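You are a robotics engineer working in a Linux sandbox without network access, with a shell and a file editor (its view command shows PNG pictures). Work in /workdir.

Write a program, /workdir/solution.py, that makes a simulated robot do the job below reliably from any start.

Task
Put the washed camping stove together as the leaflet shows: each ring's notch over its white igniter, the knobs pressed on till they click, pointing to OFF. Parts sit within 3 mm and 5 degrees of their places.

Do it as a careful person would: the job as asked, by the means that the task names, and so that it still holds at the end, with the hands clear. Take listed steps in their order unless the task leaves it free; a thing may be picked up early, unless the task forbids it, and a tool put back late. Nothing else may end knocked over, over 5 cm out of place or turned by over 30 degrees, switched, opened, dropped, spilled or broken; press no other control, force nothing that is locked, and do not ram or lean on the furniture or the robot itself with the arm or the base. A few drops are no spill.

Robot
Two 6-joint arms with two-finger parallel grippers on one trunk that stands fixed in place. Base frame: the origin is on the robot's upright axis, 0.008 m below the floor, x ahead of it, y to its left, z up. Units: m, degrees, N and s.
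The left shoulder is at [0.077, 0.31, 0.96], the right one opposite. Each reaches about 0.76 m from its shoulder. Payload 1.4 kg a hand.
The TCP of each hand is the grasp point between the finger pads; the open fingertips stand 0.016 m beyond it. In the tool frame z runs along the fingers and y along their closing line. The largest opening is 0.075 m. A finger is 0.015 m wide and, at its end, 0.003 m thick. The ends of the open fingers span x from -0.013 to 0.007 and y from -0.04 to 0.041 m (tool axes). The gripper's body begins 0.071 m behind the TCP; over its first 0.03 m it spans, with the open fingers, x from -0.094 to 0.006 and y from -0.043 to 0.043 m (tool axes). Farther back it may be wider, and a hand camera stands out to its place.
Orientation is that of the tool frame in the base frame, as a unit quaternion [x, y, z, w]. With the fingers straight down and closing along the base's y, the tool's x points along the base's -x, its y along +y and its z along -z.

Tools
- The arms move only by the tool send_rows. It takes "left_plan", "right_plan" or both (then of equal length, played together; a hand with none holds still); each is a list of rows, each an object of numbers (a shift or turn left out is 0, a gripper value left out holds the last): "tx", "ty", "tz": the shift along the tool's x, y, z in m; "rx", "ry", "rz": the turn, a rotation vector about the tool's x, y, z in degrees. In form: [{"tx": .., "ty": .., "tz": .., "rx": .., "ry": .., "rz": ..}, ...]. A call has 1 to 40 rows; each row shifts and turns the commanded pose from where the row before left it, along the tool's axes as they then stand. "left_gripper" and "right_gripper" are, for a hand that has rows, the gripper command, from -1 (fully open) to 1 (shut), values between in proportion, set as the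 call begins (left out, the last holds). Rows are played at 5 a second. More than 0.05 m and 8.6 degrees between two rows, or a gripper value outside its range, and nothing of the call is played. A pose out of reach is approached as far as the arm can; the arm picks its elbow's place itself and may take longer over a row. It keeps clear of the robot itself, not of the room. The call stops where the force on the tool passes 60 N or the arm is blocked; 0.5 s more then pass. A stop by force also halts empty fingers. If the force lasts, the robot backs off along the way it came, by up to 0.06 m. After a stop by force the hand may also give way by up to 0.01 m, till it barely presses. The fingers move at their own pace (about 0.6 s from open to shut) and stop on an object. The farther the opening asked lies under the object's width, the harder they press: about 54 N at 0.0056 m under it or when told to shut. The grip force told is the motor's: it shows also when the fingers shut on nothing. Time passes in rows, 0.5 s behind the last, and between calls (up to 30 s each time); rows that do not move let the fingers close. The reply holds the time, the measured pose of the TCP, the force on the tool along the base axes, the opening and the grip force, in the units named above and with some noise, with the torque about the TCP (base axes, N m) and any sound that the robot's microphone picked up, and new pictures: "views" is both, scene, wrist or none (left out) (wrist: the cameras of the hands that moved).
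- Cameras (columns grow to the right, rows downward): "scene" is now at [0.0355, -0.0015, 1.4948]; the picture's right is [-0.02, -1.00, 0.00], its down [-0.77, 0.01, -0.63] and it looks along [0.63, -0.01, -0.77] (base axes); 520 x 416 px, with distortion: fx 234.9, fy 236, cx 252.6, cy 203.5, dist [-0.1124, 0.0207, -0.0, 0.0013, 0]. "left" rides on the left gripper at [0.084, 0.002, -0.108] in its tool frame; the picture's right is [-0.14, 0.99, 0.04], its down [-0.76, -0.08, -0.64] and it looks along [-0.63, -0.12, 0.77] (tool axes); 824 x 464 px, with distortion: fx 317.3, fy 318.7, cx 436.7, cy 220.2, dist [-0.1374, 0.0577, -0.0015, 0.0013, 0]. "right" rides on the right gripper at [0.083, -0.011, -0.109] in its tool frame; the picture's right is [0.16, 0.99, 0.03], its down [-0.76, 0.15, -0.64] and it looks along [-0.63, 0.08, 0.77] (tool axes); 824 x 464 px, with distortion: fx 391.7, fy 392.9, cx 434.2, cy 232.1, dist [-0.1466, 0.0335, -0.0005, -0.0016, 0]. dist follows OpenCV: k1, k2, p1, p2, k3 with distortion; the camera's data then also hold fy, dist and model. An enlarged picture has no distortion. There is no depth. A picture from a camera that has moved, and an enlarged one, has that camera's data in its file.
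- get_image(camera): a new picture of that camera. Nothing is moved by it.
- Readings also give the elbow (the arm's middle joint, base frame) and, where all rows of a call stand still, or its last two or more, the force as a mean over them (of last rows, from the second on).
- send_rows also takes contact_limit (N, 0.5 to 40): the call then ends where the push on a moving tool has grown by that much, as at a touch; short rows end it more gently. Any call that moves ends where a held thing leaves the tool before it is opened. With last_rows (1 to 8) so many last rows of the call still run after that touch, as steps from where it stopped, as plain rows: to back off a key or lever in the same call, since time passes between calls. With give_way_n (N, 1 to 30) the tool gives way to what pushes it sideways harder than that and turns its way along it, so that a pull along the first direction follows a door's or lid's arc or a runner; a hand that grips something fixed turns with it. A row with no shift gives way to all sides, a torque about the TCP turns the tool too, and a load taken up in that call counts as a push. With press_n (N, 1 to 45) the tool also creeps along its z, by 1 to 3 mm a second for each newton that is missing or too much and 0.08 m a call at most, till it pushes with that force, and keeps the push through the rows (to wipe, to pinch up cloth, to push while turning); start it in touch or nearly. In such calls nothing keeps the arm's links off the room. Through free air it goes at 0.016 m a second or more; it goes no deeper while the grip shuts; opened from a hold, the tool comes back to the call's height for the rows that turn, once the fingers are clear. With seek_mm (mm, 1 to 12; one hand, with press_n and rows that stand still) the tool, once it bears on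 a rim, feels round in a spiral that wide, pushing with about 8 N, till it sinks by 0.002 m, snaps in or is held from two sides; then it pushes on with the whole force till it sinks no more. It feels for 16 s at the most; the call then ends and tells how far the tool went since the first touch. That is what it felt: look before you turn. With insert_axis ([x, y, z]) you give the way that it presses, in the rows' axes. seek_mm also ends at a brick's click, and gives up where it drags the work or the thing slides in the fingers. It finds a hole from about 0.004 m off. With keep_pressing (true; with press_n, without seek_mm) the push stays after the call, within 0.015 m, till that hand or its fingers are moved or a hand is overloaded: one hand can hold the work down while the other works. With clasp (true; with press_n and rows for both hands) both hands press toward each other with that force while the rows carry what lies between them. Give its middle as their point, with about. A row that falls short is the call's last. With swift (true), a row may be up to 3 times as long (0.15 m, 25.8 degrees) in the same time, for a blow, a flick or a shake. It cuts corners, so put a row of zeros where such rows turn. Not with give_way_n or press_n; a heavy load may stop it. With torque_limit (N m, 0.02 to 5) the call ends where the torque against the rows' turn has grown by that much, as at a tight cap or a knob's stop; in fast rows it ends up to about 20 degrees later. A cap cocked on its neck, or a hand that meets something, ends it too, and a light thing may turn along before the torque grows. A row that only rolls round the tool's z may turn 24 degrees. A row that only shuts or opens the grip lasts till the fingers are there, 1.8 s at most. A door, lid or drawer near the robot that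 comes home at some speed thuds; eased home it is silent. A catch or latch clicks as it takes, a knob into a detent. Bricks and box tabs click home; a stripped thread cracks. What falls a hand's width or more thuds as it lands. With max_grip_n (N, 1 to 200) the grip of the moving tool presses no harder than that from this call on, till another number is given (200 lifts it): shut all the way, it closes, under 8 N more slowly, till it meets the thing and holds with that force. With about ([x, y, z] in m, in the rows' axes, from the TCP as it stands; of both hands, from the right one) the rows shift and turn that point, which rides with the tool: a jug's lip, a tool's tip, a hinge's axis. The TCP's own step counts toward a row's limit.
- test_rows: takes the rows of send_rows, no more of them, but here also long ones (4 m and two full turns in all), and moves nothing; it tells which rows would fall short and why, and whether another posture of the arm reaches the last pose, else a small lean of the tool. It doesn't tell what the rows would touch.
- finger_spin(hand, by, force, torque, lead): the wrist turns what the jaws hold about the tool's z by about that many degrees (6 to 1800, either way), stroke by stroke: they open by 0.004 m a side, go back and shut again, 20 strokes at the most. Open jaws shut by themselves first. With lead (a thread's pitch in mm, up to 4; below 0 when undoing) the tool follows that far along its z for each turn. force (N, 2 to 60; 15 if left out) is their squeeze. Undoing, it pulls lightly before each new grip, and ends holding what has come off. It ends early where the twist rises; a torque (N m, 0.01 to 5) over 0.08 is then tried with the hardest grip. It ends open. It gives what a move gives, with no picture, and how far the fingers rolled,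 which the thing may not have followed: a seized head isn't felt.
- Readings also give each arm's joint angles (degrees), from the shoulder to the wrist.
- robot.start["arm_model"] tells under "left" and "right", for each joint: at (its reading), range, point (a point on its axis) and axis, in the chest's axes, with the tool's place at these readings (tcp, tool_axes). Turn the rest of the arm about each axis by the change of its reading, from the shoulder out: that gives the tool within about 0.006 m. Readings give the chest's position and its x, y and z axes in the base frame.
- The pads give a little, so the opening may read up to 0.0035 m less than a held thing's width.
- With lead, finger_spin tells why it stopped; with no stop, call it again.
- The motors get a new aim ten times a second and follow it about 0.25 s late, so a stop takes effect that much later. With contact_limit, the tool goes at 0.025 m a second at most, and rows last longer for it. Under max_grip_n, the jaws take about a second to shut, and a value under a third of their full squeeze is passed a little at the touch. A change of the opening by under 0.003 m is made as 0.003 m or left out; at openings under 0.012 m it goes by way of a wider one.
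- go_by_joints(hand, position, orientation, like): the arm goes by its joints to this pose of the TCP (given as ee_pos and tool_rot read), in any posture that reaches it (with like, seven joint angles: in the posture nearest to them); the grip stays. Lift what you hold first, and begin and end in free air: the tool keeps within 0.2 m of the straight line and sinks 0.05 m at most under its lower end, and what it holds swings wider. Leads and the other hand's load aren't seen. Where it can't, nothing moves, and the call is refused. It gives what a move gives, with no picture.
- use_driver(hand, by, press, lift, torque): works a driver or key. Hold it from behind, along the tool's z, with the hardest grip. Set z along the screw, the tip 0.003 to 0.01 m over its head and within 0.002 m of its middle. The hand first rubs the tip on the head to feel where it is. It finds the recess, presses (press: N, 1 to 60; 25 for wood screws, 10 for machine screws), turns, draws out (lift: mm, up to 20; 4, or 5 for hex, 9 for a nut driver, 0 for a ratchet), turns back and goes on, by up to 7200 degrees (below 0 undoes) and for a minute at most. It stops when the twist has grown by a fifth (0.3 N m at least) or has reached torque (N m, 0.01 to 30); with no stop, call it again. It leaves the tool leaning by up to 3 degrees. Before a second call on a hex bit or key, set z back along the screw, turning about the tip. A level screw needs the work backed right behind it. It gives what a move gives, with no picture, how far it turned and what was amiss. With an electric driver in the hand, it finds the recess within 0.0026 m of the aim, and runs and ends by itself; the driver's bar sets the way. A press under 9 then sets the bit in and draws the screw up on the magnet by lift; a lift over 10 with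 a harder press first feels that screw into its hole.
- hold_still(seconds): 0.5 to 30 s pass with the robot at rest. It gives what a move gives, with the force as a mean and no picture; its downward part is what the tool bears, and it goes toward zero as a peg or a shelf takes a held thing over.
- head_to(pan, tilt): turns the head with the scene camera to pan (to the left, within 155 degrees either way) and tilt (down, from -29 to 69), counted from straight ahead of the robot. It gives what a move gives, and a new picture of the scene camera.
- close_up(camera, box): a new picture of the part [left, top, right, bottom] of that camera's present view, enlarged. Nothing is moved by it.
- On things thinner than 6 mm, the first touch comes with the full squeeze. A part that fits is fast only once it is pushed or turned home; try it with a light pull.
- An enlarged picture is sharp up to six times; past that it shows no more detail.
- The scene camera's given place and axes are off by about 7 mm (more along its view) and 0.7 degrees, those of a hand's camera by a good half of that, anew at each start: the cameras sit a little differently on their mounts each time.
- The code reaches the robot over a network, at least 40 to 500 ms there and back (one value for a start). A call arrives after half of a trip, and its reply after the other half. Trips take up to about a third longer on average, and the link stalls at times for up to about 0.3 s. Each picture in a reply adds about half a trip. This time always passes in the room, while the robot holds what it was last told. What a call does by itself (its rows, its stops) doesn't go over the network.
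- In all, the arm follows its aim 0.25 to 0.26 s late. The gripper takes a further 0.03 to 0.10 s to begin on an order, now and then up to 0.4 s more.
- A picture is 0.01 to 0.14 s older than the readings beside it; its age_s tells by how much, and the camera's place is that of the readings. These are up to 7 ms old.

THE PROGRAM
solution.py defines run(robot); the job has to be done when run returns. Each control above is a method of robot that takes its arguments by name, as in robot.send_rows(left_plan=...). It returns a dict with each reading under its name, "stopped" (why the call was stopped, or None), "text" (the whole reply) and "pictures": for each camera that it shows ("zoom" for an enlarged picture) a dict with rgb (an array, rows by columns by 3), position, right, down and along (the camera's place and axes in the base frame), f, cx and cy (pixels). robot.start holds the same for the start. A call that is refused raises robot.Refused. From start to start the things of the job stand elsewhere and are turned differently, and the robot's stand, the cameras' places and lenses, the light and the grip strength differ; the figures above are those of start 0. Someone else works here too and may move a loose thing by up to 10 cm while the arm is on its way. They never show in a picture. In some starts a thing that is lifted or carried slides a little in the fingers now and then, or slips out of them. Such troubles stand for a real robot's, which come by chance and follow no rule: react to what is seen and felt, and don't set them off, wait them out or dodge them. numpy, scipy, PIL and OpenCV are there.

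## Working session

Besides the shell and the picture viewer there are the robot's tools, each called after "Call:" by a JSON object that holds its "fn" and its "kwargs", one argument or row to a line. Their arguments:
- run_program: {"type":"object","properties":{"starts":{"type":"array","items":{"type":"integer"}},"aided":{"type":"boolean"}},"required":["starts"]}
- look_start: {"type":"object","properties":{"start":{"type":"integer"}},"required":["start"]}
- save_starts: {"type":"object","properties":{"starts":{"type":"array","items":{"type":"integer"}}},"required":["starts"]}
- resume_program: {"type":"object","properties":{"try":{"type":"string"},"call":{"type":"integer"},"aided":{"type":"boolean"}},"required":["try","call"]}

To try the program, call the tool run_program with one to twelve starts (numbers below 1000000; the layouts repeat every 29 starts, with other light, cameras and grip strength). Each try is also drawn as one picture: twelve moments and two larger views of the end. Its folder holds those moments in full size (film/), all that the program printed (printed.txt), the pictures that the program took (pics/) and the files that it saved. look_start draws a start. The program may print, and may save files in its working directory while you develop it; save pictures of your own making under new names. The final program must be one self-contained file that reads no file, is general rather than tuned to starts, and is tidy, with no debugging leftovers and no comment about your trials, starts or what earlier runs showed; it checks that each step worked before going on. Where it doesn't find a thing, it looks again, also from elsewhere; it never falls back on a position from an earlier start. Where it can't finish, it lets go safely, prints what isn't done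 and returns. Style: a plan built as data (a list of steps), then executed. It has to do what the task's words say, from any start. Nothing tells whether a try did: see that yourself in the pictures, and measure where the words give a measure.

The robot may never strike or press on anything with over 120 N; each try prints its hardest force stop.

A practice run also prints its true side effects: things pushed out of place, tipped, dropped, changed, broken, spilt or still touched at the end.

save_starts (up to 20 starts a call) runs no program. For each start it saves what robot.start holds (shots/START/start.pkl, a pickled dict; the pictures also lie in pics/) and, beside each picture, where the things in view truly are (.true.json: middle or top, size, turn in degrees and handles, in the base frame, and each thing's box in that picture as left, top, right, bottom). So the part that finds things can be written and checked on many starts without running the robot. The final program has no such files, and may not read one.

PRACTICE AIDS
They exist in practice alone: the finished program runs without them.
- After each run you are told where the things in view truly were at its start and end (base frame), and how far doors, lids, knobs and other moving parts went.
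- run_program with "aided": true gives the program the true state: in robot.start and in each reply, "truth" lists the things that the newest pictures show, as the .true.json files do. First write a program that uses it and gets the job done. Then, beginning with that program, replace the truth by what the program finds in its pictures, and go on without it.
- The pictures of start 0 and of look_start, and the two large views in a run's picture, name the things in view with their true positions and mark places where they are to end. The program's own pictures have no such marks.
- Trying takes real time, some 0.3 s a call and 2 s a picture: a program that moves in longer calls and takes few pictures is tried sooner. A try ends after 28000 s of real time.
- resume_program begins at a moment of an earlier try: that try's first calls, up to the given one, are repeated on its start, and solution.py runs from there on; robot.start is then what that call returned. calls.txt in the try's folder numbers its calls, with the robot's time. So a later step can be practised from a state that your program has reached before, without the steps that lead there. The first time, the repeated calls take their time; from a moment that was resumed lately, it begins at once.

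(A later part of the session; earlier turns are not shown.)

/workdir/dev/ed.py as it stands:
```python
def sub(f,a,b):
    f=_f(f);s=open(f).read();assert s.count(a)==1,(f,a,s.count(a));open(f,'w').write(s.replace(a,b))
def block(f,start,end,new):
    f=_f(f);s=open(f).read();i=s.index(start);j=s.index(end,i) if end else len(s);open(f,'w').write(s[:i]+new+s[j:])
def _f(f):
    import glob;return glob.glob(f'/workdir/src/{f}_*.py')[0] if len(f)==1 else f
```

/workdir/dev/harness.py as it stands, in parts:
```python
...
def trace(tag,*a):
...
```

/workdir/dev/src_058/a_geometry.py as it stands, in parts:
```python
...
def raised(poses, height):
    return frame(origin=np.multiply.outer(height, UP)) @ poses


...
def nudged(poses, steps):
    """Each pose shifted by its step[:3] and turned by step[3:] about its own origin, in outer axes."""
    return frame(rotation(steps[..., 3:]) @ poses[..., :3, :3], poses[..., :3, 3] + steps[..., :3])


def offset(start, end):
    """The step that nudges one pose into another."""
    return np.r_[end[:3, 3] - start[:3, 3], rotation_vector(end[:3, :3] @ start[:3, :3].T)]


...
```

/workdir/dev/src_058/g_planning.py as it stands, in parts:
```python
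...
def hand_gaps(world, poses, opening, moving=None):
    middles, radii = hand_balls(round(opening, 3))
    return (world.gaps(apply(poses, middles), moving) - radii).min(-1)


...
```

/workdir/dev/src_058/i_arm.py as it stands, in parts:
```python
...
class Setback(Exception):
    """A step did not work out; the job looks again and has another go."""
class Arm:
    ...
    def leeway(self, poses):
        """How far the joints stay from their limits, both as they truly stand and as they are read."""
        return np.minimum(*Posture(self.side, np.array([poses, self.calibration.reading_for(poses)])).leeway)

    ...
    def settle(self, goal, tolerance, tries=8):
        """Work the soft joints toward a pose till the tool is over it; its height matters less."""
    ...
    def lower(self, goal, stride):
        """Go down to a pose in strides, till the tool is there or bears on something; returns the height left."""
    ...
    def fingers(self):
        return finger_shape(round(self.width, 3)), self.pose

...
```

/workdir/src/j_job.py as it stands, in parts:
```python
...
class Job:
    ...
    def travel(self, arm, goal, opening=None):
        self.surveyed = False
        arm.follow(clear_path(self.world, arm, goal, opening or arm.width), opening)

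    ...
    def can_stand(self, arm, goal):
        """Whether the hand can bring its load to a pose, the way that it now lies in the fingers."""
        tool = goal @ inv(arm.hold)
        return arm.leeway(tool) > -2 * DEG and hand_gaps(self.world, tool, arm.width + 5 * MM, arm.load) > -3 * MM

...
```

```bash
cd /workdir && cat src/j_job.py
```

```text
# ---------------------------------------------------------------- the job

HEAD_AIMS = ((5, 56), (25, 52), (-20, 52), (0, 42), (0, 66))
USUAL_HEIGHT = 0.795     # of a stove's top on a table; only the first guess at its distance
ENTRY = {"ring": RING_SPIGOT, "cap": CAP_SPIGOT, "support": WELL_DEPTH, "knob": SPINDLE_TOP - COLLAR_TOP}
CAUGHT = {"ring": 4, "cap": 3.6, "support": 1.7, "knob": 3.4}    # a part that stops higher over its seat is on a rim
EASY_REACH = 0.675       # from a shoulder's axis to a burner
MOST_DRAWN = 0.040       # the stove stays this near to where it stood
PLAIN_TRIES = 2          # at fitting a part; later ones are rehearsed with an empty hand
KNOB_FORCES = (8, 14, 20, 25, 30, 34, 38, 42, 46)
CLICKS = {"snap", "click"}


class Job:
    def __init__(self, robot):
        self.head = Head(robot)
        self.arms = [Arm(robot, name) for name in SIDES]
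        self.aims = list(HEAD_AIMS)
        self.world = self.stove_home = self.taken_at = self.tidy_look = None
        self.calibrated = self.surveyed = self.upset = False
        self.missing = [Part(kind, size) for kind in ("ring", "cap") for size in RING_RADIUS]
        self.missing += [Part(kind) for kind in ("support", "knob") for _ in BAYS]

    # ---- moving about

    def park(self, busy=None):
        for arm in self.arms:
            if arm is not busy and distance(arm.reading, arm.rest) > 0.05:
                goal = arm.calibration.true_pose(arm.rest)
                if self.world:
                    self.travel(arm, goal)
                else:
                    arm.follow(sweep(arm.side, arm.pose, goal))

    def travel(self, arm, goal, opening=None):
        self.surveyed = False
        arm.follow(clear_path(self.world, arm, goal, opening or arm.width), opening)

    # ---- getting to know the place

    def find_stove(self):
        self.park()
        for aim in HEAD_AIMS:
            look = self.head.look(aim, USUAL_HEIGHT - STOVE_HEIGHT * MM)
            self.world = find_stove(look, USUAL_HEIGHT)
            if self.world:
                camera = look.whole.pose
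                levelled = nudged(camera, np.r_[0, 0, 0, np.cross(self.world.stove[:3, 2], UP)])
                self.head.tilt_error, self.head.eye = inv(look.whole.told) @ levelled, look.whole.eye
                self.world.stove = levelled @ inv(camera) @ self.world.stove
                self.aims.sort(key=lambda other: other != aim)
                return
        raise Setback("the stove is not in sight")

    def sighting(self, arm, result):
        """What a fit of the stove tells of a hand: its reading, its true pose, and the doubt of that."""
        return arm.bent, self.world.stove @ inv(result.pose) @ arm.pose, 2 * result.doubt

    def sight_stove(self, arm, view):
        """Where the stove shows in a hand camera's picture, searched as widely as the arm may be off."""
        world, centre = self.world, arm.pose[:3, 3]
        others = [(world.shape(part), inv(world.stove) @ part.pose) for part in world.parts if part is not arm.load]
        shape, spread = world.shape().amid(others), [0.01] * 3 + [0.015 if self.calibrated else 0.1] * 3
        screens = [arm.fingers()] + ([(world.shape(arm.load), arm.pose @ arm.hold)] if arm.load else [])

        def fit_from(start, reaches):
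            return fit([view], shape, world.stove, spread, np.array(reaches) * MM, screens, frame(origin=centre), start)

        def merit(result):
            """Above zero if a fit is to be believed: the less it was expected, the more edges have to bear it out."""
            if result.count <= (25 if self.calibrated else 80):
                return -np.inf
            return result.count * (result.share - 0.7) - 0.65 * arm.calibration.surprise(*self.sighting(arm, result)) ** 0.5

        if view.eye[2] < world.stove[2, 3] + 35 * MM:
            return None
        best = fit_from(None, [4, 2, 1, 1])
        searches = [(turns(2 * DEG, 2 * DEG, centre), shifts(16 * MM, 4 * MM, np.eye(3)))]
        if not self.calibrated:
            searches.append((turns(7.5 * DEG, 2.5 * DEG, centre), shifts(18 * MM, 3 * MM)))
        for swings, moves in searches:
            if best.share < 0.85 or merit(best) < 0:
                matches = match(view, shape, swings @ world.stove, moves, 2 * MM, screens)
                best = max([best] + [fit_from(pose, [7, 5, 4, 3, 2, 2, 1, 1]) for _, pose in matches[:12]], key=merit)
        trace("stove", arm, best, offset(arm.pose, world.stove @ inv(best.pose) @ arm.pose), [view], screens)  #DEV
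        return best if merit(best) > 0 else None

    def calibrate(self):
        """Look at the stove with each hand from several sides, to learn the arms' errors and the stove's size."""
        world, sightings = self.world, []
        for arm in self.arms:
            mounted, count = False, 0
            self.park(arm)
            for pose in viewpoints(world, arm):
                self.travel(arm, pose, WIDEST)
                mounted = mounted or arm.find_fingers()
                result = mounted and self.sight_stove(arm, arm.picture())
                if result:
                    reading, seen, noise = self.sighting(arm, result)
                    sightings.append((arm, reading, inv(world.stove) @ seen @ arm.mount, noise))
                    arm.calibration.learn(reading, seen, noise)
                    count += 1
            if count < 3:
                raise Setback(f"the {arm.name} hand's camera does not make out the stove")
        stove, scale, eye = world.stove, world.scale, self.head.eye

        def misfit(factor):
            world.stove, world.scale = frame(stove[:3, :3], eye + (stove[:3, 3] - eye) * factor), scale * factor
            total = 0
            for arm in self.arms:
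                arm.calibration = Calibration(arm.side)
            for arm, reading, camera, noise in sightings:
                arm.calibration.fade(reading)
                seen = world.stove @ frame(camera[:3, :3], camera[:3, 3] * factor) @ inv(arm.mount)
                total += np.log(20 + arm.calibration.learn(reading, seen, noise))
            return total

        misfit(min(np.arange(0.93, 1.07, 0.001), key=misfit))
        self.calibrated, self.stove_home = True, world.stove
        trace("scale", self)  #DEV

    def is_there(self, look, part):
        """Whether the head sees a part where it was last known; if so, its pose is brought up to date."""
        world, point = self.world, part.pose[:3, 3]
        result = examine(world, look.best_view(point), part, part.pose, 3 * MM)
        if result.quality < 0.75 or part.kind == "ring":
            result = examine(world, look.detail(point, 1.7 * part.radius * world.mm), part, part.pose, 4 * MM)
        trace("still", str(part), result, offset(part.pose, result.pose))  #DEV
        if part.bay is None:
            part.pose = result.pose
            return result.quality > CONVINCING
        # A fitted part is half hidden by the others, so it takes clear evidence to doubt it.
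        if result.quality > 0.75 and norm(offset(part.pose, result.pose)[:3]) > 3 * MM:
            return world.is_seated(replace(part, pose=result.pose), part.bay)
        return result.quality > 0.35 or result.count < 12 and result.share > 0.3

    def lose(self, part):
        if part not in self.missing:
            self.world.parts.remove(part)
            self.missing.append(part)
            part.bay = None

    def recover(self, find, kinds=OUTLINES):
        """Take back into the world those missing parts for which `find` gives a pose, the plainest kinds first."""
        for part in [part for kind in kinds for part in self.missing if part.kind == kind]:
            if (pose := find(part)) is not None:
                part.pose = pose
                self.missing.remove(part)
                self.world.parts.append(part)

    def survey(self):
        """Look over the table with the hands out of the way, and find anew whatever is not where it was."""
        world = self.world
        self.park()
        look = self.head.look(self.aims[0], world.table)
        if not follow_stove(look, world):
            self.aims.append(self.aims.pop(0))
            raise Setback("the stove is not in sight")
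        for kinds in (("support", "cap", "knob"), ("ring",)):    # a cap may turn out to hide a ring
            for part in [part for kind in kinds for part in world.parts if part.kind == kind]:
                is_hidden = part.kind == "ring" and any(other.kind == "cap" for other in world.lying_over(part))
                if tilt_of(part.pose) > 25 * DEG or not (is_hidden or self.is_there(look, part)):
                    self.lose(part)
            self.recover(functools.partial(find_standing, look, world), kinds)
        if self.tidy_look is None:
            self.take_stock(look)
        self.recover(functools.partial(find_fallen, look, self.tidy_look, world))
        if not self.missing and not any(part.is_tumbled for part in world.parts):
            self.tidy_look = look
        self.surveyed = True
        trace("survey", self)  #DEV

    def take_stock(self, look):
        """Before anything is moved, look round for the parts that a look has missed, and note where things stand."""
        world = self.world
        for aim in self.aims[1:]:
            if self.missing:
                self.recover(functools.partial(find_standing, self.head.look(aim, world.table), world))
        corners = apply(world.stove, level(rectangle(-1, 1, -1, 1) * STOVE_HALF, 0) * world.mm)
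        self.tidy_look, world.extent = look, np.vstack([corners, *map(world.body, world.parts)])

    def has_next_part(self):
        """Whether a loose part is known of the kind that is to be fitted next."""
        return next((bool(self.world.loose(kind)) for kind in KINDS if self.world.empty_bays(kind)), True)

    def search(self):
        """Look for missing parts from elsewhere: with the head turned, then with each hand."""
        def finders():
            for aim in self.aims[1:]:
                yield functools.partial(find_standing, self.head.look(aim, self.world.table), self.world)
            for aim in self.aims[1:]:
                look = self.head.look(aim, self.world.table)
                yield functools.partial(find_fallen, look, self.tidy_look, self.world, doubt=0.2)
            for arm in self.arms:
                self.park(arm)
                for pose in lookouts(self.world, arm):
                    self.travel(arm, pose, WIDEST)
                    yield functools.partial(find_standing, self.look(arm), self.world, screens=[arm.fingers()])

        for find in finders():
            self.recover(find)
            if self.has_next_part():
                self.surveyed = True
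                return
        raise Setback("not in sight: " + ", ".join(map(str, self.missing)))

    # ---- looking with a hand

    def look(self, arm):
        """A look from the hand; where it shows the stove, it also tells where the hand is."""
        look = Look(arm)
        result = self.sight_stove(arm, look.whole)
        if result:
            arm.calibration.learn(*self.sighting(arm, result))
            look.whole.pose = arm.pose @ arm.mount
        return look

    def close_view(self, look, part, border=10 * MM):
        reach = 1.5 * part.radius * self.world.mm + border
        return look.whole if part.is_tumbled else look.detail(self.world.middle(part), reach)

    def spot(self, arm, part, least=0.55, tilt=0.0):
        """Measure with the hand's camera where a part rests; if on another thing, it is nearer the head than it seemed."""
        look, ray = self.look(arm), unit(self.head.eye - self.world.middle(part))
        for nearer in (0, 0.015, 0.03, 0.045)[:1 if part.is_tumbled else 4]:
            guess = frame(origin=nearer * ray) @ part.pose
            view, fingers = self.close_view(look, replace(part, pose=guess)), [arm.fingers()]
            result = examine(self.world, view, part, guess, 10 * MM, rise=4 * MM, tilt=tilt + DEG / 2, screens=fingers)
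            trace("spot", self, arm, part, result, [view])  #DEV
            if result.quality > (CONVINCING if nearer else least):
                return result
        raise Setback(f"the {part} is not where it was")

    def check_hold(self, arm, lead=0.25):
        """Make sure that the part is still in the fingers, and measure how it lies there."""
        part = arm.load
        if arm.width < 2.5 * MM:
            raise Setback(f"the {part} has slipped out of the fingers")
        part.pose = arm.pose @ arm.hold
        view = self.close_view(self.look(arm), part, border=0)
        part.pose = arm.pose @ arm.hold
        result = examine_held(self.world, view, part, arm.fingers(), lead)
        trace("hold", self, arm, part, result, [view])  #DEV
        if result.quality > 0.45:
            part.pose, arm.hold = result.pose, inv(arm.pose) @ result.pose

    def check_ring(self, arm, bay):
        """A ring that has been turned by what was set over it counts as loose again."""
        ring = self.world.fitted("ring", bay)
        turn = turn_under_cap(self.world, self.close_view(self.look(arm), ring), ring, arm.fingers())
        trace("turn", str(ring), turn / DEG)  #DEV
        if abs(turn) > 4.3 * DEG and ring.tries < 6:
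            ring.pose, ring.bay = spun(self.world.seat("ring", bay), turn / DEG), None

    # ---- carrying

    def close_on(self, arm, width, thing, slack=0.0):
        arm.set_fingers(0)
        trace("width", arm.width, width)  #DEV
        if not -4 * MM - slack < arm.width - width < 1.5 * MM + slack:
            raise Setback(f"the fingers have not closed squarely on the {thing}")

    def rehearse(self, leg):
        """Learn how far the arm is off at the end of a leg, while no load blocks the view."""
        tool = leg.goal @ leg.grip.pose
        for pose in (vantage(leg.arm.side, tool), raised(tool, HOVER)):
            self.travel(leg.arm, pose, leg.grip.opening)
            self.look(leg.arm)

    def approach(self, leg):
        """Go over a leg's part and bring its source up to date; tells whether the part still lies as the leg needs it."""
        world, part, arm = self.world, leg.part, leg.arm
        tilt = 3 * DEG * (tilt_of(part.pose) > 2 * DEG)

        def seen_at(pose):
            before, middle, part.pose = part.pose, world.middle(part), pose
            leg.source = upright(world.middle(part), yaw_of(pose @ inv(before))) @ frame(origin=-middle) @ leg.source
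            return tilt_of(pose @ inv(before)) < 20 * DEG

        self.park(arm)
        if part.tries > PLAIN_TRIES:
            self.rehearse(leg)
        self.travel(arm, vantage(arm.side, leg.source @ leg.grip.pose), leg.grip.opening)
        if not seen_at(self.spot(arm, part, tilt=tilt).pose):
            return False
        self.travel(arm, raised(leg.source @ leg.grip.pose, 24 * MM))
        closer = self.spot(arm, part, least=0.2, tilt=tilt)
        return closer.share < 0.8 or seen_at(closer.pose)

    def grasp(self, leg):
        part, arm, grip = leg.part, leg.arm, leg.grip
        tool, askew = leg.source @ grip.pose, norm((leg.source - part.pose)[:3, 2])
        arm.settle(raised(tool, 18 * MM), 1.5 * MM)
        short = arm.lower(tool, 10 * MM)
        if short > (6 if part.is_tumbled else 3) * MM:
            raise Setback(f"the fingers don't get down to the {part}")
        arm.settle(raised(tool, max(short - 2 * MM, 0)), 1.5 * MM)
        part.bay = None
        self.close_on(arm, grip.width, part, slack=grip.width * max(askew - 0.4, 0) / 2)
        hold = inv(arm.pose) @ leg.source
        hold[1, 3] = 0
        arm.load, arm.hold, arm.weight, arm.sounds = part, hold, WEIGHT[part.kind], []
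        self.taken_at = None

    def lift(self, arm):
        """Raise what has just been grasped; tells whether it came up."""
        if (way := way_out(self.world, arm.load)).any():
            arm.drag(way)
        freed = arm.pose
        self.taken_at = freed @ arm.hold, freed
        for count, height in enumerate([HOVER / 5] + [HOVER] * 5):
            if count > 2 and (arm.pose - freed)[2, 3] > HOVER / 2:
                break
            arm.follow([raised(freed, height)], pace=0.01)
            arm.weigh(height / HOVER)
        self.check_hold(arm)
        trace("rose", (arm.pose - freed)[2, 3])  #DEV
        return (arm.pose - freed)[2, 3] > HOVER / 4

    def can_stand(self, arm, goal):
        """Whether the hand can bring its load to a pose, the way that it now lies in the fingers."""
        tool = goal @ inv(arm.hold)
        return arm.leeway(tool) > -2 * DEG and hand_gaps(self.world, tool, arm.width + 5 * MM, arm.load) > -3 * MM

    def tool_over(self, arm, seat, height):
        if not self.can_stand(arm, seat):
            raise Setback(f"the {arm.load} has slid too far in the fingers")
        return raised(seat, height) @ inv(arm.hold)

    def line_up(self, arm, seat, height):
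        """Bring the load over its seat, as the hand's camera sees both."""
        for _ in range(3):
            arm.settle(self.tool_over(arm, seat, height), 1 * MM)
            before = arm.pose @ arm.hold
            self.check_hold(arm)
            if distance(before, arm.load.pose) < 2 * MM:
                break
        if distance(arm.calibration.measured_at, arm.bent) > 0.06 and arm.load.tries <= PLAIN_TRIES:
            raise Setback(f"the {arm.name} hand's camera does not make out the stove")
        arm.settle(self.tool_over(arm, seat, height), 0.8 * MM)

    def insert(self, arm, part, seat):
        entry = ENTRY[part.kind] * self.world.mm
        for height in [HOVER + DROOP_ROOM] * arm.may_droop + [HOVER + 10 * MM * (part.kind == "support")]:
            self.travel(arm, self.tool_over(arm, seat, height))
            arm.weigh(0.5)
            self.check_hold(arm)
        for _ in range(3):
            self.line_up(arm, seat, entry + 5 * MM)
            if arm.lower(seat @ inv(arm.hold), 3 * MM) > CAUGHT[part.kind] * MM:
                arm.rub(seat @ inv(arm.hold))
                trace("seek", offset(seat, arm.pose @ arm.hold))  #DEV
                arm.lower(seat @ inv(arm.hold), 3 * MM)
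            self.check_hold(arm)
            foot = apply(inv(seat) @ part.pose, level(part.outline, 0) * self.world.mm)
            trace("foot", foot[:, 2].max(), offset(seat, part.pose))  #DEV
            if foot[:, 2].max() < (CAUGHT[part.kind] + 1.8) * MM:
                return
            arm.follow([arm.pose, raised(seat, HOVER) @ inv(arm.hold)], pace=0.01)
            self.check_hold(arm, lead=0.06)
        raise Setback(f"the {part} does not go into its place")

    def click(self, arm):
        """Press the knob in the fingers down, harder and harder till it is heard to snap on, or withstands a pull."""
        with contextlib.suppress(Setback):    # the very push that does it may be cut short
            for force in KNOB_FORCES:
                arm.press(force)
                trace("press", force, arm.force, arm.sounds)  #DEV
                if CLICKS & set(arm.sounds):
                    break
            arm.press(force / 3)
        if not CLICKS & set(arm.sounds) and arm.rise(HOVER):
            raise Setback("the knob does not click")

    def release(self, arm, opening):
        arm.press(0)
        arm.set_fingers(opening)
        arm.load = None
        arm.rise(HOVER)

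    def put_down(self, arm, place, tool):
        """Stand the load on a level place, which itself rights one that has swivelled beyond the hand's reach."""
        tool = place @ inv(arm.hold) if self.can_stand(arm, place) else tool
        self.travel(arm, raised(tool, HOVER))
        arm.weigh(0.5)
        self.look(arm)
        arm.lower(raised(tool, -1 * MM), 8 * MM)

    def carry(self, leg):
        """Take a part to the end of a leg and leave it there; a knob must have clicked on its spindle."""
        part, arm, goal = leg.part, leg.arm, leg.goal
        is_pressed = leg.last and part.kind == "knob"
        self.grasp(leg)
        if not self.lift(arm):
            if not is_pressed or distance(part.pose, goal) > 0.02:
                raise Setback(f"the {part} does not come up")
        elif leg.last:
            self.insert(arm, part, goal)
        else:
            self.put_down(arm, goal, goal @ leg.grip.pose)
        if is_pressed:
            self.click(arm)
        self.release(arm, leg.grip.opening)
        part.pose = goal

    def fit_part(self, part):
        world, bay = self.world, self.world.bay_for(part)
        part.tries += 1
        for _ in range(8):
            leg = plan_leg(world, self.arms, part, world.seat(part.kind, bay))
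            if leg is None:
                break
            trace("leg", str(leg.part), bay, leg)  #DEV
            may_topple = leg.part.is_tumbled
            if not self.approach(leg):
                continue
            self.carry(leg)
            if may_topple:
                return self.lose(leg.part)
            self.travel(leg.arm, vantage(leg.arm.side, leg.goal @ leg.grip.pose))
            leg.part.pose = self.spot(leg.arm, leg.part, tilt=3 * DEG).pose
            if leg.last:  #DEV
                trace("seated", str(part), offset(leg.goal, part.pose), world.is_seated(part, bay))  #DEV
            if leg.last and world.is_seated(part, bay):
                part.bay, part.pose = bay, leg.goal
                return self.check_ring(leg.arm, bay) if part.kind in ("cap", "support") else None
            part.tries += leg.last
        raise Setback(f"the {part} can't be brought to its place")

    def fit_next(self, kind):
        def rank(part):
            """What has fallen over or onto something goes first, as it may be in the way; else the least tried."""
            is_astray = tilt_of(part.pose) > 5 * DEG or part.pose[2, 3] > self.world.table + 0.01
            return part.tries - 4 * is_astray, part.pose[0, 3]

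        self.fit_part(min(self.world.loose(kind), key=rank))

    def let_go(self):
        """Put whatever is still in a hand back where it was taken, failing that straight down; lift the hands clear."""
        taken_at, self.taken_at = self.taken_at, None
        for arm in self.arms:
            if arm.load:
                self.lose(arm.load)
                has_risen = arm.rise(HOVER)
                if arm.width > 3 * MM and has_risen and taken_at:
                    self.put_down(arm, *taken_at)
                elif arm.width > 3 * MM:
                    arm.lower(raised(arm.pose, self.world.table - (arm.pose @ arm.hold)[2, 3]), 12 * MM)
            if distance(arm.reading, arm.rest) > 0.05:
                self.release(arm, min(arm.width + 8 * MM, WIDEST))
        self.upset = self.surveyed = False

    # ---- bringing the burners within reach

    def overreach(self):
        """The bay whose burner is farthest from its nearer arm, that arm, and the way to draw the stove."""
        ways = np.array([[(SHOULDER * [1, arm.side, 0] - self.world.seat("ring", bay)[:3, 3]) * [1, 1, 0]
                          for arm in self.arms] for bay in range(len(BAYS))])
        bay = norm(ways, axis=2).min(1).argmax()
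        nearer = norm(ways[bay], axis=1).argmin()
        allowed = MOST_DRAWN - norm(offset(self.stove_home, self.world.stove)[:3])
        length = min(norm(ways[bay, nearer]) - EASY_REACH, allowed)
        return bay, self.arms[nearer], unit(ways[bay, nearer]) * max(length, 0)

    def is_in_reach(self):
        return norm(self.overreach()[2]) < 8 * MM or not self.world.empty_bays("support")

    def draw_stove(self):
        """Slide the stove a little nearer by one of its bare spindles."""
        bay, arm, way = self.overreach()
        spindle = self.world.on_stove(BAYS[bay], SPINDLE_Y, COLLAR_TOP + 2.5)[:3, 3]
        tools = np.array([pinch(spindle, np.arctan2(-way[1], -way[0]), lean) for lean in LEANS])
        tool = tools[np.argmax(arm.leeway(raised(tools, HOVER)) > 3 * DEG)]
        self.park(arm)
        self.travel(arm, raised(tool, HOVER), 22 * MM)
        self.look(arm)
        arm.settle(raised(tool, 16 * MM), 1.5 * MM)
        arm.lower(tool, 8 * MM)
        self.close_on(arm, SPINDLE_WIDTH * self.world.mm + 4 * MM, "spindle or its collar", slack=3 * MM)
        arm.drag(way + 14 * MM * unit(way))
        arm.drag(-12 * MM * unit(way))    # back off any part that it has pushed along, to leave room for the fingers
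        self.release(arm, 22 * MM)


# ---------------------------------------------------------------- the plan

@dataclass(frozen=True)
class Step:
    name: str
    act: object
    is_done: object
    tries: int
    optional: bool = False


def fitting(name, kind):
    return Step(name, lambda job: job.fit_next(kind), lambda job: not job.world.empty_bays(kind), 16)


PREPARATION = [
    Step("let go after a setback", Job.let_go, lambda job: not job.upset, 80),
    Step("find the stove", Job.find_stove, lambda job: job.world is not None, 3),
    Step("learn the arms' errors", Job.calibrate, lambda job: job.calibrated, 3),
    Step("look over the table with the hands clear", Job.survey, lambda job: job.surveyed, 80),
    Step("look for missing parts from elsewhere", Job.search, Job.has_next_part, 5),
    Step("bring the burners within reach", Job.draw_stove, Job.is_in_reach, 3, optional=True),
]
ASSEMBLY = [
    fitting("seat the rings with their notches over the igniters", "ring"),
    fitting("put the caps on the rings", "cap"),
    fitting("set the pan supports into the wells", "support"),
    fitting("press the knobs on, pointing to OFF", "knob"),
]
PLAN = PREPARATION + ASSEMBLY


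def attempt(step, job):
    try:
        step.act(job)
    except (Setback, job.head.robot.Refused) as setback:
        trace("SETBACK", setback)  #DEV
        print(f"{step.name}: {setback}")
        job.upset = True


def run(robot):
    """Always take the first step of the plan that is not done; after any move, that is a new look."""
    job, taken = Job(robot), []

    def is_due(step):
        return not step.is_done(job) and not (step.optional and taken.count(step) >= step.tries)

    while step := next(filter(is_due, PLAN), None):
        if taken.count(step) >= step.tries:
            print("Not done:", "; ".join(step.name for step in ASSEMBLY if not (job.world and step.is_done(job))))
            return
        taken.append(step)
        attempt(step, job)
    print("The stove is put together.")
```

```bash
cd /workdir && cat src/i_arm.py src/a_geometry.py src/_doc.txt
```

```text
# ---------------------------------------------------------------- an arm

WIDEST = 0.075
SAFE_TWIST = 0.18        # newton metres about the closing line
BEARING = 8 * MM         # a tool that stays this far above its command is held up by more than friction


class Setback(Exception):
    """A step did not work out; the job looks again and has another go."""


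class Arm:
    def __init__(self, robot, name):
        self.robot, self.name, self.side = robot, name, SIDES[name]
        self.calibration = Calibration(self.side)
        self.play = 0.0                  # of the shoulder's gear
        self.load = self.hold = None     # the part in the hand, and its pose in the tool frame
        self.weight = 0.0                # of that part
        self.sounds = []
        self.reading = self.command = self.read_pose(robot.start)
        self.told_mount = self.mount = inv(self.reading) @ View(robot.start["pictures"][name]).told
        self.rest = tool_pose(PARKED * [1, self.side, 1], self.side * 70 * DEG, 12 * DEG)
        self.note(robot.start)

    def read_pose(self, reply):
        return frame(Rotation.from_quat(reply[f"{self.name}_tool_rot"]).as_matrix(), reply[f"{self.name}_ee_pos"])

    def note(self, reply):
        self.track(self.read_pose(reply))
        self.width = reply[f"{self.name}_width"]
        self.force = np.array(reply[f"{self.name}_ft_force"])
        self.sounds += re.findall(r"\w+", str(reply.get("heard") or ""))

    def track(self, reading):
        before, after = Posture(self.side, np.array([self.reading, reading])).angles[:, 0]
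        self.play = np.clip(self.play + before - after, -BACKLASH, BACKLASH)
        self.calibration.fade(reading)
        self.reading = reading

    @property
    def bent(self):
        """The reading, moved by what the motors can't feel: the play of the shoulder and the flex of the links."""
        swing = Posture(self.side, self.reading).error_terms()[0]
        return nudged(self.reading, self.play * swing - FLEX * offset(self.reading, self.command))

    @property
    def pose(self):
        return self.calibration.true_pose(self.bent)

    def leeway(self, poses):
        """How far the joints stay from their limits, both as they truly stand and as they are read."""
        return np.minimum(*Posture(self.side, np.array([poses, self.calibration.reading_for(poses)])).leeway)

    def send(self, commands, opening=None, pace=0.03, pause=0):
        """Lead the commanded pose through the given ones, by at most `pace` a row, as far as each is in reach."""
        rows, served = [], []
        for number, command in enumerate(commands, 1):
            step = offset(self.command, command)
            count = 1 + int(max(norm(step[:3]) / pace, norm(step[3:]) / (8 * DEG)))
            served += [number] * count
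            for _ in range(count):
                shift, turn = step.reshape(2, 3) / count @ self.command[:3, :3]
                rows.append(dict(zip(("tx", "ty", "tz", "rx", "ry", "rz"), [*shift.tolist(), *(turn / DEG).tolist()])))
                self.command = nudged(self.command, step / count)
        rows, served = rows + [{}] * pause, served + [len(commands)] * pause
        fingers = {} if opening is None else {f"{self.name}_gripper": float(max(1 - 2 * opening / WIDEST, -1))}
        for first in range(0, len(rows), 40):
            reply = self.robot.send_rows(**{f"{self.name}_plan": rows[first:first + 40]}, **fingers)
            self.note(reply)
            trace("send", self, len(rows), fingers, reply)  #DEV
            if reply["stopped"]:
                self.command = self.reading
                raise Setback(f"the {self.name} arm {reply['stopped']}")
            if short := re.search(r"out of reach.*?row (\d+)", reply["text"]):
                self.command = self.reading
                return self.send(commands[served[first + int(short[1]) - 1]:], pace=pace)

    def carrying(self, readings, relief=0.0):
        """The commands that hold the tool at these readings under the weight of its load, less a relief."""
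        if not self.load:
            return readings
        return Posture(self.side, readings).straining((self.weight - relief) * UP, self.hold[:3, 3])

    @property
    def lag(self):
        """How far the tool stays above the place where its command would hold it in free air."""
        return (self.carrying(self.reading) - self.command)[2, 3]

    @property
    def may_droop(self):
        """Whether the load's weight twists it nearly as hard as the pads can hold."""
        return bool(self.weight * norm(apply(inv(self.hold), PADS)[:2]) > SAFE_TWIST)

    def weigh(self, trust):
        """Correct the weight of a freely hanging load by how far the arm sags."""
        if self.load:
            give = (self.carrying(self.reading) - self.carrying(self.reading, 1.0))[2, 3]
            usual = WEIGHT[self.load.kind]
            self.weight = np.clip(self.weight - trust * self.lag / give, 0.3 * usual, 3 * usual)

    def follow(self, path, opening=None, pace=0.03):
        self.send(self.carrying(self.calibration.reading_for(np.array(path))), opening, pace, pause=1)

    def rise(self, height):
        """Pull up lightly; tells whether the hand came along, which it doesn't while it holds what is fast."""
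        start = self.pose
        self.follow([start, raised(start, height)], pace=0.01)
        return (self.pose - start)[2, 3] > height / 4

    def settle(self, goal, tolerance, tries=8):
        """Work the soft joints toward a pose till the tool is over it; its height matters less."""
        for _ in range(tries):
            miss = offset(self.pose, goal)
            if norm(miss[:2]) < tolerance and abs(miss[2]) < 3 * MM and norm(miss[3:]) < 0.8 * DEG:
                break
            if distance(self.carrying(self.reading), self.command) > 0.04:
                raise Setback(f"something holds the {self.name} hand back")
            miss[2] = max(miss[2], -8 * MM) * (abs(miss[2]) > 2 * MM)
            self.send([nudged(self.command, miss)], pace=0.008)
            self.weigh(0.2)

    def lower(self, goal, stride):
        """Go down to a pose in strides, till the tool is there or bears on something; returns the height left."""
        miss = goal[:3, 3] - self.pose[:3, 3]
        for _ in range(20):
            if miss[2] > -0.8 * MM or self.lag > 2 * BEARING:
                break
            self.send([frame(origin=[*miss[:2], np.clip(miss[2], -stride, -2 * MM)]) @ self.command], pace=0.008)
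            before, miss = miss, goal[:3, 3] - self.pose[:3, 3]
            trace("down", offset(goal, self.pose), self.lag)  #DEV
            if miss[2] - before[2] < 0.7 * MM and (self.lag > BEARING or self.force[2] > 4):
                break
        return -miss[2]

    def press(self, force):
        """Push down on whatever the tool bears on, and a little outward if that spares the soft wrist."""
        posture = Posture(self.side, self.reading)
        outward = np.cross(posture.axes[1], UP)
        pushes = (share * force * (slant * outward - UP) for share in np.arange(1, 0, -0.02) for slant in np.arange(5) / 20)
        self.send([posture.straining(next(push for push in pushes if posture.give(push) < MOST_GIVE))], pace=0.02)

    def rub(self, goal):
        """Circle over a pose with the load barely bearing, so that a part which rests on a rim drops in."""
        middle = frame(origin=(goal - self.pose)[:3, 3] * [1, 1, 0]) @ self.carrying(self.reading, 1.0)
        spiral = np.tile(level(circle(1, 8), 0), (3, 1)) * np.linspace(3 * MM, 7 * MM, 24)[:, None]
        self.send([middle, *frame(origin=spiral) @ middle, middle], pace=0.008)

    def drag(self, way):
        """Slide what the fingers hold along the table, pulling only as hard as it takes."""
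        start, force, come = self.reading, 3.0, 0.0
        for _ in range(30):
            if come > norm(way) or force > 25:
                break
            posture = Posture(self.side, frame(origin=come * unit(way)) @ start)
            self.send([posture.straining(force * unit(way))], pace=0.008)
            before, come = come, (self.reading - start)[:3, 3] @ unit(way)
            force += np.clip(1 - (come - before) / (3 * MM), -1, 1) * 1.5
            trace("drag", force, come)  #DEV
        self.press(0)

    def set_fingers(self, opening):
        self.send([], opening, pause=1)

    def picture(self, box=None):
        view = take_picture(self.robot, self.name, box)
        self.track(view.told @ inv(self.told_mount))
        view.pose = self.pose @ self.mount
        return view

    def fingers(self):
        return finger_shape(round(self.width, 3)), self.pose

    def find_fingers(self):
        """Learn how the camera sits on its bracket from where it sees the open fingers."""
        view, (shape, tool) = self.picture(), self.fingers()
        _, start = match(view, shape, [tool], shifts(12 * MM, 1.5 * MM, view.pose[:3, :2].T), 1.5 * MM)[0]
        result = fit([view], shape, tool, [4 * MM] * 3 + [0.003] * 3, np.array([4, 3, 2, 1, 1]) * MM,
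                     about=view.pose, start=start)
        trace("fingers", self.name, result, offset(self.mount, inv(result.pose) @ view.pose))  #DEV
        if result.share > 0.6:
            self.mount = inv(result.pose) @ view.pose
        return result.share > 0.6
import contextlib
import copy
import functools
import itertools
import re
from dataclasses import dataclass, field, replace

import cv2
import numpy as np
from scipy.ndimage import maximum_filter1d, median_filter, uniform_filter1d
from scipy.signal import correlate
from scipy.spatial import ConvexHull
from scipy.spatial.transform import Rotation

MM = 0.001
DEG = np.pi / 180
UP = np.array([0.0, 0.0, 1.0])
inv = np.linalg.inv
norm = np.linalg.norm


# ---------------------------------------------------------------- geometry

def rotation(vectors):
    vectors = np.array(vectors, float)
    return Rotation.from_rotvec(vectors.reshape(-1, 3)).as_matrix().reshape(*vectors.shape, 3)


def rotation_vector(matrix):
    return Rotation.from_matrix(matrix[:3, :3]).as_rotvec()


def frame(axes=np.eye(3), origin=(0, 0, 0)):
    poses = np.tile(np.eye(4), (*np.broadcast_shapes(np.shape(axes)[:-2], np.shape(origin)[:-1]), 1, 1))
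    poses[..., :3, :3], poses[..., :3, 3] = axes, origin
    return poses


def upright(origin, yaw=0.0):
    return frame(rotation(np.multiply.outer(yaw, UP)), origin)


def raised(poses, height):
    return frame(origin=np.multiply.outer(height, UP)) @ poses


def apply(poses, points):
    origins = poses[..., None, :3, 3] if poses.ndim > 2 else poses[:3, 3]
    return np.asarray(points, float) @ poses[..., :3, :3].swapaxes(-1, -2) + origins


def nudged(poses, steps):
    """Each pose shifted by its step[:3] and turned by step[3:] about its own origin, in outer axes."""
    return frame(rotation(steps[..., 3:]) @ poses[..., :3, :3], poses[..., :3, 3] + steps[..., :3])


def offset(start, end):
    """The step that nudges one pose into another."""
    return np.r_[end[:3, 3] - start[:3, 3], rotation_vector(end[:3, :3] @ start[:3, :3].T)]


def yaw_of(pose):
    return np.arctan2(pose[1, 0] - pose[0, 1], pose[0, 0] + pose[1, 1])


def tilt_of(pose):
    return np.arccos(np.clip(pose[2, 2], -1, 1))


def wrapped(angle, period=2 * np.pi):
    return (angle + period / 2) % period - period / 2


def unit(vectors):
    return vectors / (norm(vectors, axis=-1, keepdims=True) + 1e-12)


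def dot(a, b):
    return np.einsum("...i,...i->...", a, b)


def circle(radius, corners=32, middle=(0, 0)):
    angles = np.arange(corners) * 2 * np.pi / corners
    return np.c_[np.cos(angles), np.sin(angles)] * radius + middle


def rectangle(x0, x1, y0, y1):
    return np.array([[x0, y0], [x1, y0], [x1, y1], [x0, y1]], float)


def level(outline, z):
    return np.c_[outline, np.full(len(outline), float(z))]


def distance(start, end):
    """How far apart two poses are, with a turn counted as its arc at a hand's length."""
    return norm(offset(start, end) * [1, 1, 1, 0.15, 0.15, 0.15])
"""Puts a camping stove together: burner rings, caps, pan supports and knobs, in the leaflet's order.

Things are found by laying edge models of them on the cameras' pictures. The stove doubles as the
landmark against which each arm's errors are learnt. PLAN, at the end, lists the steps; run()
keeps taking the first one that the latest look at the table shows as not done.
"""
```

```bash
cd /workdir/dev && cp -r ../src src_060 && python - <<'EOF'
from ed import *
sub('j','''    def can_stand(self, arm, goal):
        """Whether the hand can bring its load to a pose, the way that it now lies in the fingers."""
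        tool = goal @ inv(arm.hold)
        return arm.leeway(tool) > -2 * DEG and hand_gaps(self.world, tool, arm.width + 5 * MM, arm.load) > -3 * MM

    def tool_over(self, arm, seat, height):
        if not self.can_stand(arm, seat):
            raise Setback(f"the {arm.load} has slid too far in the fingers")
        return raised(seat, height) @ inv(arm.hold)
''','''    def tool_for(self, arm, goal, fallback=None):
        """The tool pose that brings the load to a pose as it now lies in the fingers; a little tilted if need be."""
        about_jaws = np.r_[0, 0, 0, (goal @ inv(arm.hold))[:3, 1]]
        for tilt in (0, 1.5, -1.5, 3, -3):
            tool = nudged(goal, tilt * DEG * about_jaws) @ inv(arm.hold)
            if arm.leeway(tool) > -2 * DEG and hand_gaps(self.world, tool, arm.width + 5 * MM, arm.load) > -3 * MM:
                return tool
        if fallback is None:
            raise Setback(f"the {arm.load} has slid too far in the fingers")
        return fallback
''')
sub('j','''            arm.settle(self.tool_over(arm, seat, height), 1 * MM)''','''            arm.settle(raised(self.tool_for(arm, seat), height), 1 * MM)''')
sub('j','''        arm.settle(self.tool_over(arm, seat, height), 0.8 * MM)''','''        arm.settle(raised(self.tool_for(arm, seat), height), 0.8 * MM)''')
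sub('j','''            self.travel(arm, self.tool_over(arm, seat, height))''','''            self.travel(arm, raised(self.tool_for(arm, seat), height))''')
sub('j','''            if arm.lower(seat @ inv(arm.hold), 3 * MM) > CAUGHT[part.kind] * MM:
                arm.rub(seat @ inv(arm.hold))
                trace("seek", offset(seat, arm.pose @ arm.hold))  #DEV
                arm.lower(seat @ inv(arm.hold), 3 * MM)
''','''            tool = self.tool_for(arm, seat)
            if arm.lower(tool, 3 * MM) > CAUGHT[part.kind] * MM:
                arm.rub(tool)
                trace("seek", offset(seat, arm.pose @ arm.hold))  #DEV
                arm.lower(tool, 3 * MM)
''')
sub('j','''        tool = place @ inv(arm.hold) if self.can_stand(arm, place) else tool
''','''        tool = self.tool_for(arm, place, fallback=tool)
''')
EOF
cd /workdir && grep -n "can_stand\|tool_over" src/* dev/*.py | head; grep -n "def hand_gaps" -A22 src/g_planning.py; echo "058_start119 331" > dev/resume.txt; cat solution.py
```

```text
dev/fallback_034.py:1665:    def can_stand(self, arm, goal):
dev/fallback_034.py:1670:    def tool_over(self, arm, seat, height):
dev/fallback_034.py:1671:        if not self.can_stand(arm, seat):
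dev/fallback_034.py:1678:            arm.settle(self.tool_over(arm, seat, height), 1 * MM)
dev/fallback_034.py:1685:        arm.settle(self.tool_over(arm, seat, height), 0.8 * MM)
dev/fallback_034.py:1689:        self.travel(arm, self.tool_over(arm, seat, HOVER + 10 * MM * (part.kind == "support")))
dev/fallback_034.py:1722:        tool = place @ inv(arm.hold) if self.can_stand(arm, place) else tool
64:def hand_gaps(world, poses, opening, moving=None):
65-    middles, radii = hand_balls(round(opening, 3))
66-    return (world.gaps(apply(poses, middles), moving) - radii).min(-1)
67-
68-
69-def grip_costs(world, arm, part, grips, places):
70-    """For the part at each place and each grip, how awkward that is for the arm; inf if it can't be done."""
71-    poses = places[..., None, :, :] @ np.array([grip.pose for grip in grips])
72-    openings = np.array([grip.opening for grip in grips])
73-    costs = np.full(poses.shape[:-2], np.inf)
74-    hopeful = Posture(arm.side, poses).leeway > 0
75-    for opening in set(openings):
76-        chosen = hopeful & (openings == opening)
77-        if chosen.any():
78-            tools, places_of = np.unique(poses[chosen].round(6), axis=0, return_inverse=True)
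79-            leeway = np.minimum(arm.leeway(tools), arm.leeway(raised(tools, HOVER)))
80-            gap, gap_above = (hand_gaps(world, raised(tools, lift), opening, part) for lift in (0, 10 * MM))
81-            awkward = 2 * np.exp(-abs(leeway) / (10 * DEG)) + 7 * np.exp(-abs(gap_above) / (3 * MM))
82-            costs[chosen] = np.where((leeway > 0) & (gap > 0), awkward, np.inf)[places_of.ravel()]
83-    return costs + [grip.cost for grip in grips]
84-
85-
86-def swung_places(world, part):
import sys; sys.path.insert(0,'/workdir/dev')
import lib
def run(robot): lib.dev_run(robot)
```

Call:
{"fn": "resume_program", "kwargs": {
  "try": "058_start119",
  "call": 331,
  "aided": true
}}

```text
start 119: the program ran to its end; ended at 1123 s after 578 calls; force stops 0; side effects: none; picture: runs/061_start119/film.png
truly, at the start (base frame, m): medium burner ring middle [0.496, 0.154, 0.744], turned -15.0 degrees; medium burner cap middle [0.449, 0.216, 0.737], turned 50.0 degrees; pan support middle [0.459, 0.54, 0.755], turned -141.0 degrees; small burner ring middle [0.67, -0.283, 0.744], turned 129.0 degrees; small burner cap middle [0.514, 0.049, 0.737], turned -139.0 degrees; pan support middle [0.659, 0.593, 0.755], turned -80.0 degrees; large burner ring middle [0.535, -0.146, 0.744], turned -57.0 degrees; large burner cap middle [0.494, -0.033, 0.737], turned -71.0 degrees; pan support middle [0.738, -0.108, 0.755], turned 65.0 degrees; stove knob middle [0.442, 0.322, 0.744], turned -29.0 degrees; stove knob middle [0.628, -0.219, 0.744], turned 53.0 degrees; stove knob middle [0.46, 0.062, 0.744], turned 136.0 degrees
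truly, at the end (base frame, m): medium burner ring middle [0.648, 0.371, 0.801], turned -84.0 degrees; medium burner cap middle [0.648, 0.371, 0.814], turned 11.0 degrees; pan support middle [0.666, 0.209, 0.81], turned -174.0 degrees; small burner ring middle [0.666, 0.208, 0.801], turned -83.0 degrees; small burner cap middle [0.666, 0.208, 0.814], turned -124.0 degrees; pan support middle [0.647, 0.371, 0.81], turned -84.0 degrees; large burner ring middle [0.684, 0.047, 0.801], turned -84.0 degrees; large burner cap middle [0.685, 0.047, 0.814], turned -81.0 degrees; pan support middle [0.683, 0.046, 0.81], turned 6.0 degrees; stove knob middle [0.522, 0.357, 0.808], turned -84.0 degrees; stove knob middle [0.558, 0.032, 0.808], turned -84.0 degrees; stove knob middle [0.54, 0.195, 0.808], turned -84.0 degrees
The stove is put together.
cpu 35
```

```bash
cd /workdir && dev/ev.sh 061 130 16; cat dev/ev.sh; cat dev/build.py; python dev/build.py /tmp/s.py
```

```text
== 061_start119
246 the fingers have not closed squarely on the support
#!/bin/bash
for d in /workdir/runs/$1*; do echo "== $(basename $d)"; grep -E "^[0-9]+ (SETBACK|missing \[.+\]|  : .* tilt ([0-9]{2,3}|[0-9]+/[0-9]{2,3})|turn .* -?[3-9]\.[0-9]*$|seated.*False|Trace)" $d/trace.txt | sed -E 's/truth-est//;s/; the commanded.*//;s/ +/ /g;s/SETBACK //;s/ None//;s/ yaw [-0-9.]+//;s/stopped in row [0-9]+ \(\w+ hand\)//' | awk '{k=substr($0,index($0," "),28)} s[k]++<3' | cut -c1-${2:-110} | head -${3:-30}; done
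import glob,re,sys
parts=[open('/workdir/src/_doc.txt').read().strip()]
for f in sorted(glob.glob('/workdir/src/[a-z]_*.py')):
    parts.append(''.join(l for l in open(f) if not l.rstrip().endswith('#DEV')).strip())
src=parts[0]+'\n\n'+'\n\n\n'.join(parts[1:])+'\n'
assert 'trace' not in src
compile(src,'s','exec')
open(sys.argv[1] if len(sys.argv)>1 else '/workdir/solution.py','w').write(src);print(len(src.splitlines()),'lines, longest',max(map(len,src.splitlines())))
2204 lines, longest 126
```

```bash
cd /workdir && : > dev/resume.txt; grep -n "resume" dev/harness.py | head
```

```text
28:def resumed_job(robot,at=None):
29:    d,n=at or open('/workdir/dev/resume.txt').read().split();S=pickle.load(open(glob.glob(f'/workdir/runs/{d}')[0]+'/states.pkl','rb'))
97:        s.__dict__=resumed_job(r).__dict__;s.upset=any(a.load for a in s.arms)
98:        if not hasattr(s,'tidy_look'): d,n=open('/workdir/dev/resume.txt').read().split();s.tidy_look=head_look(d,int(n),s)
120:    return resumed_job(None,(run,n))
```

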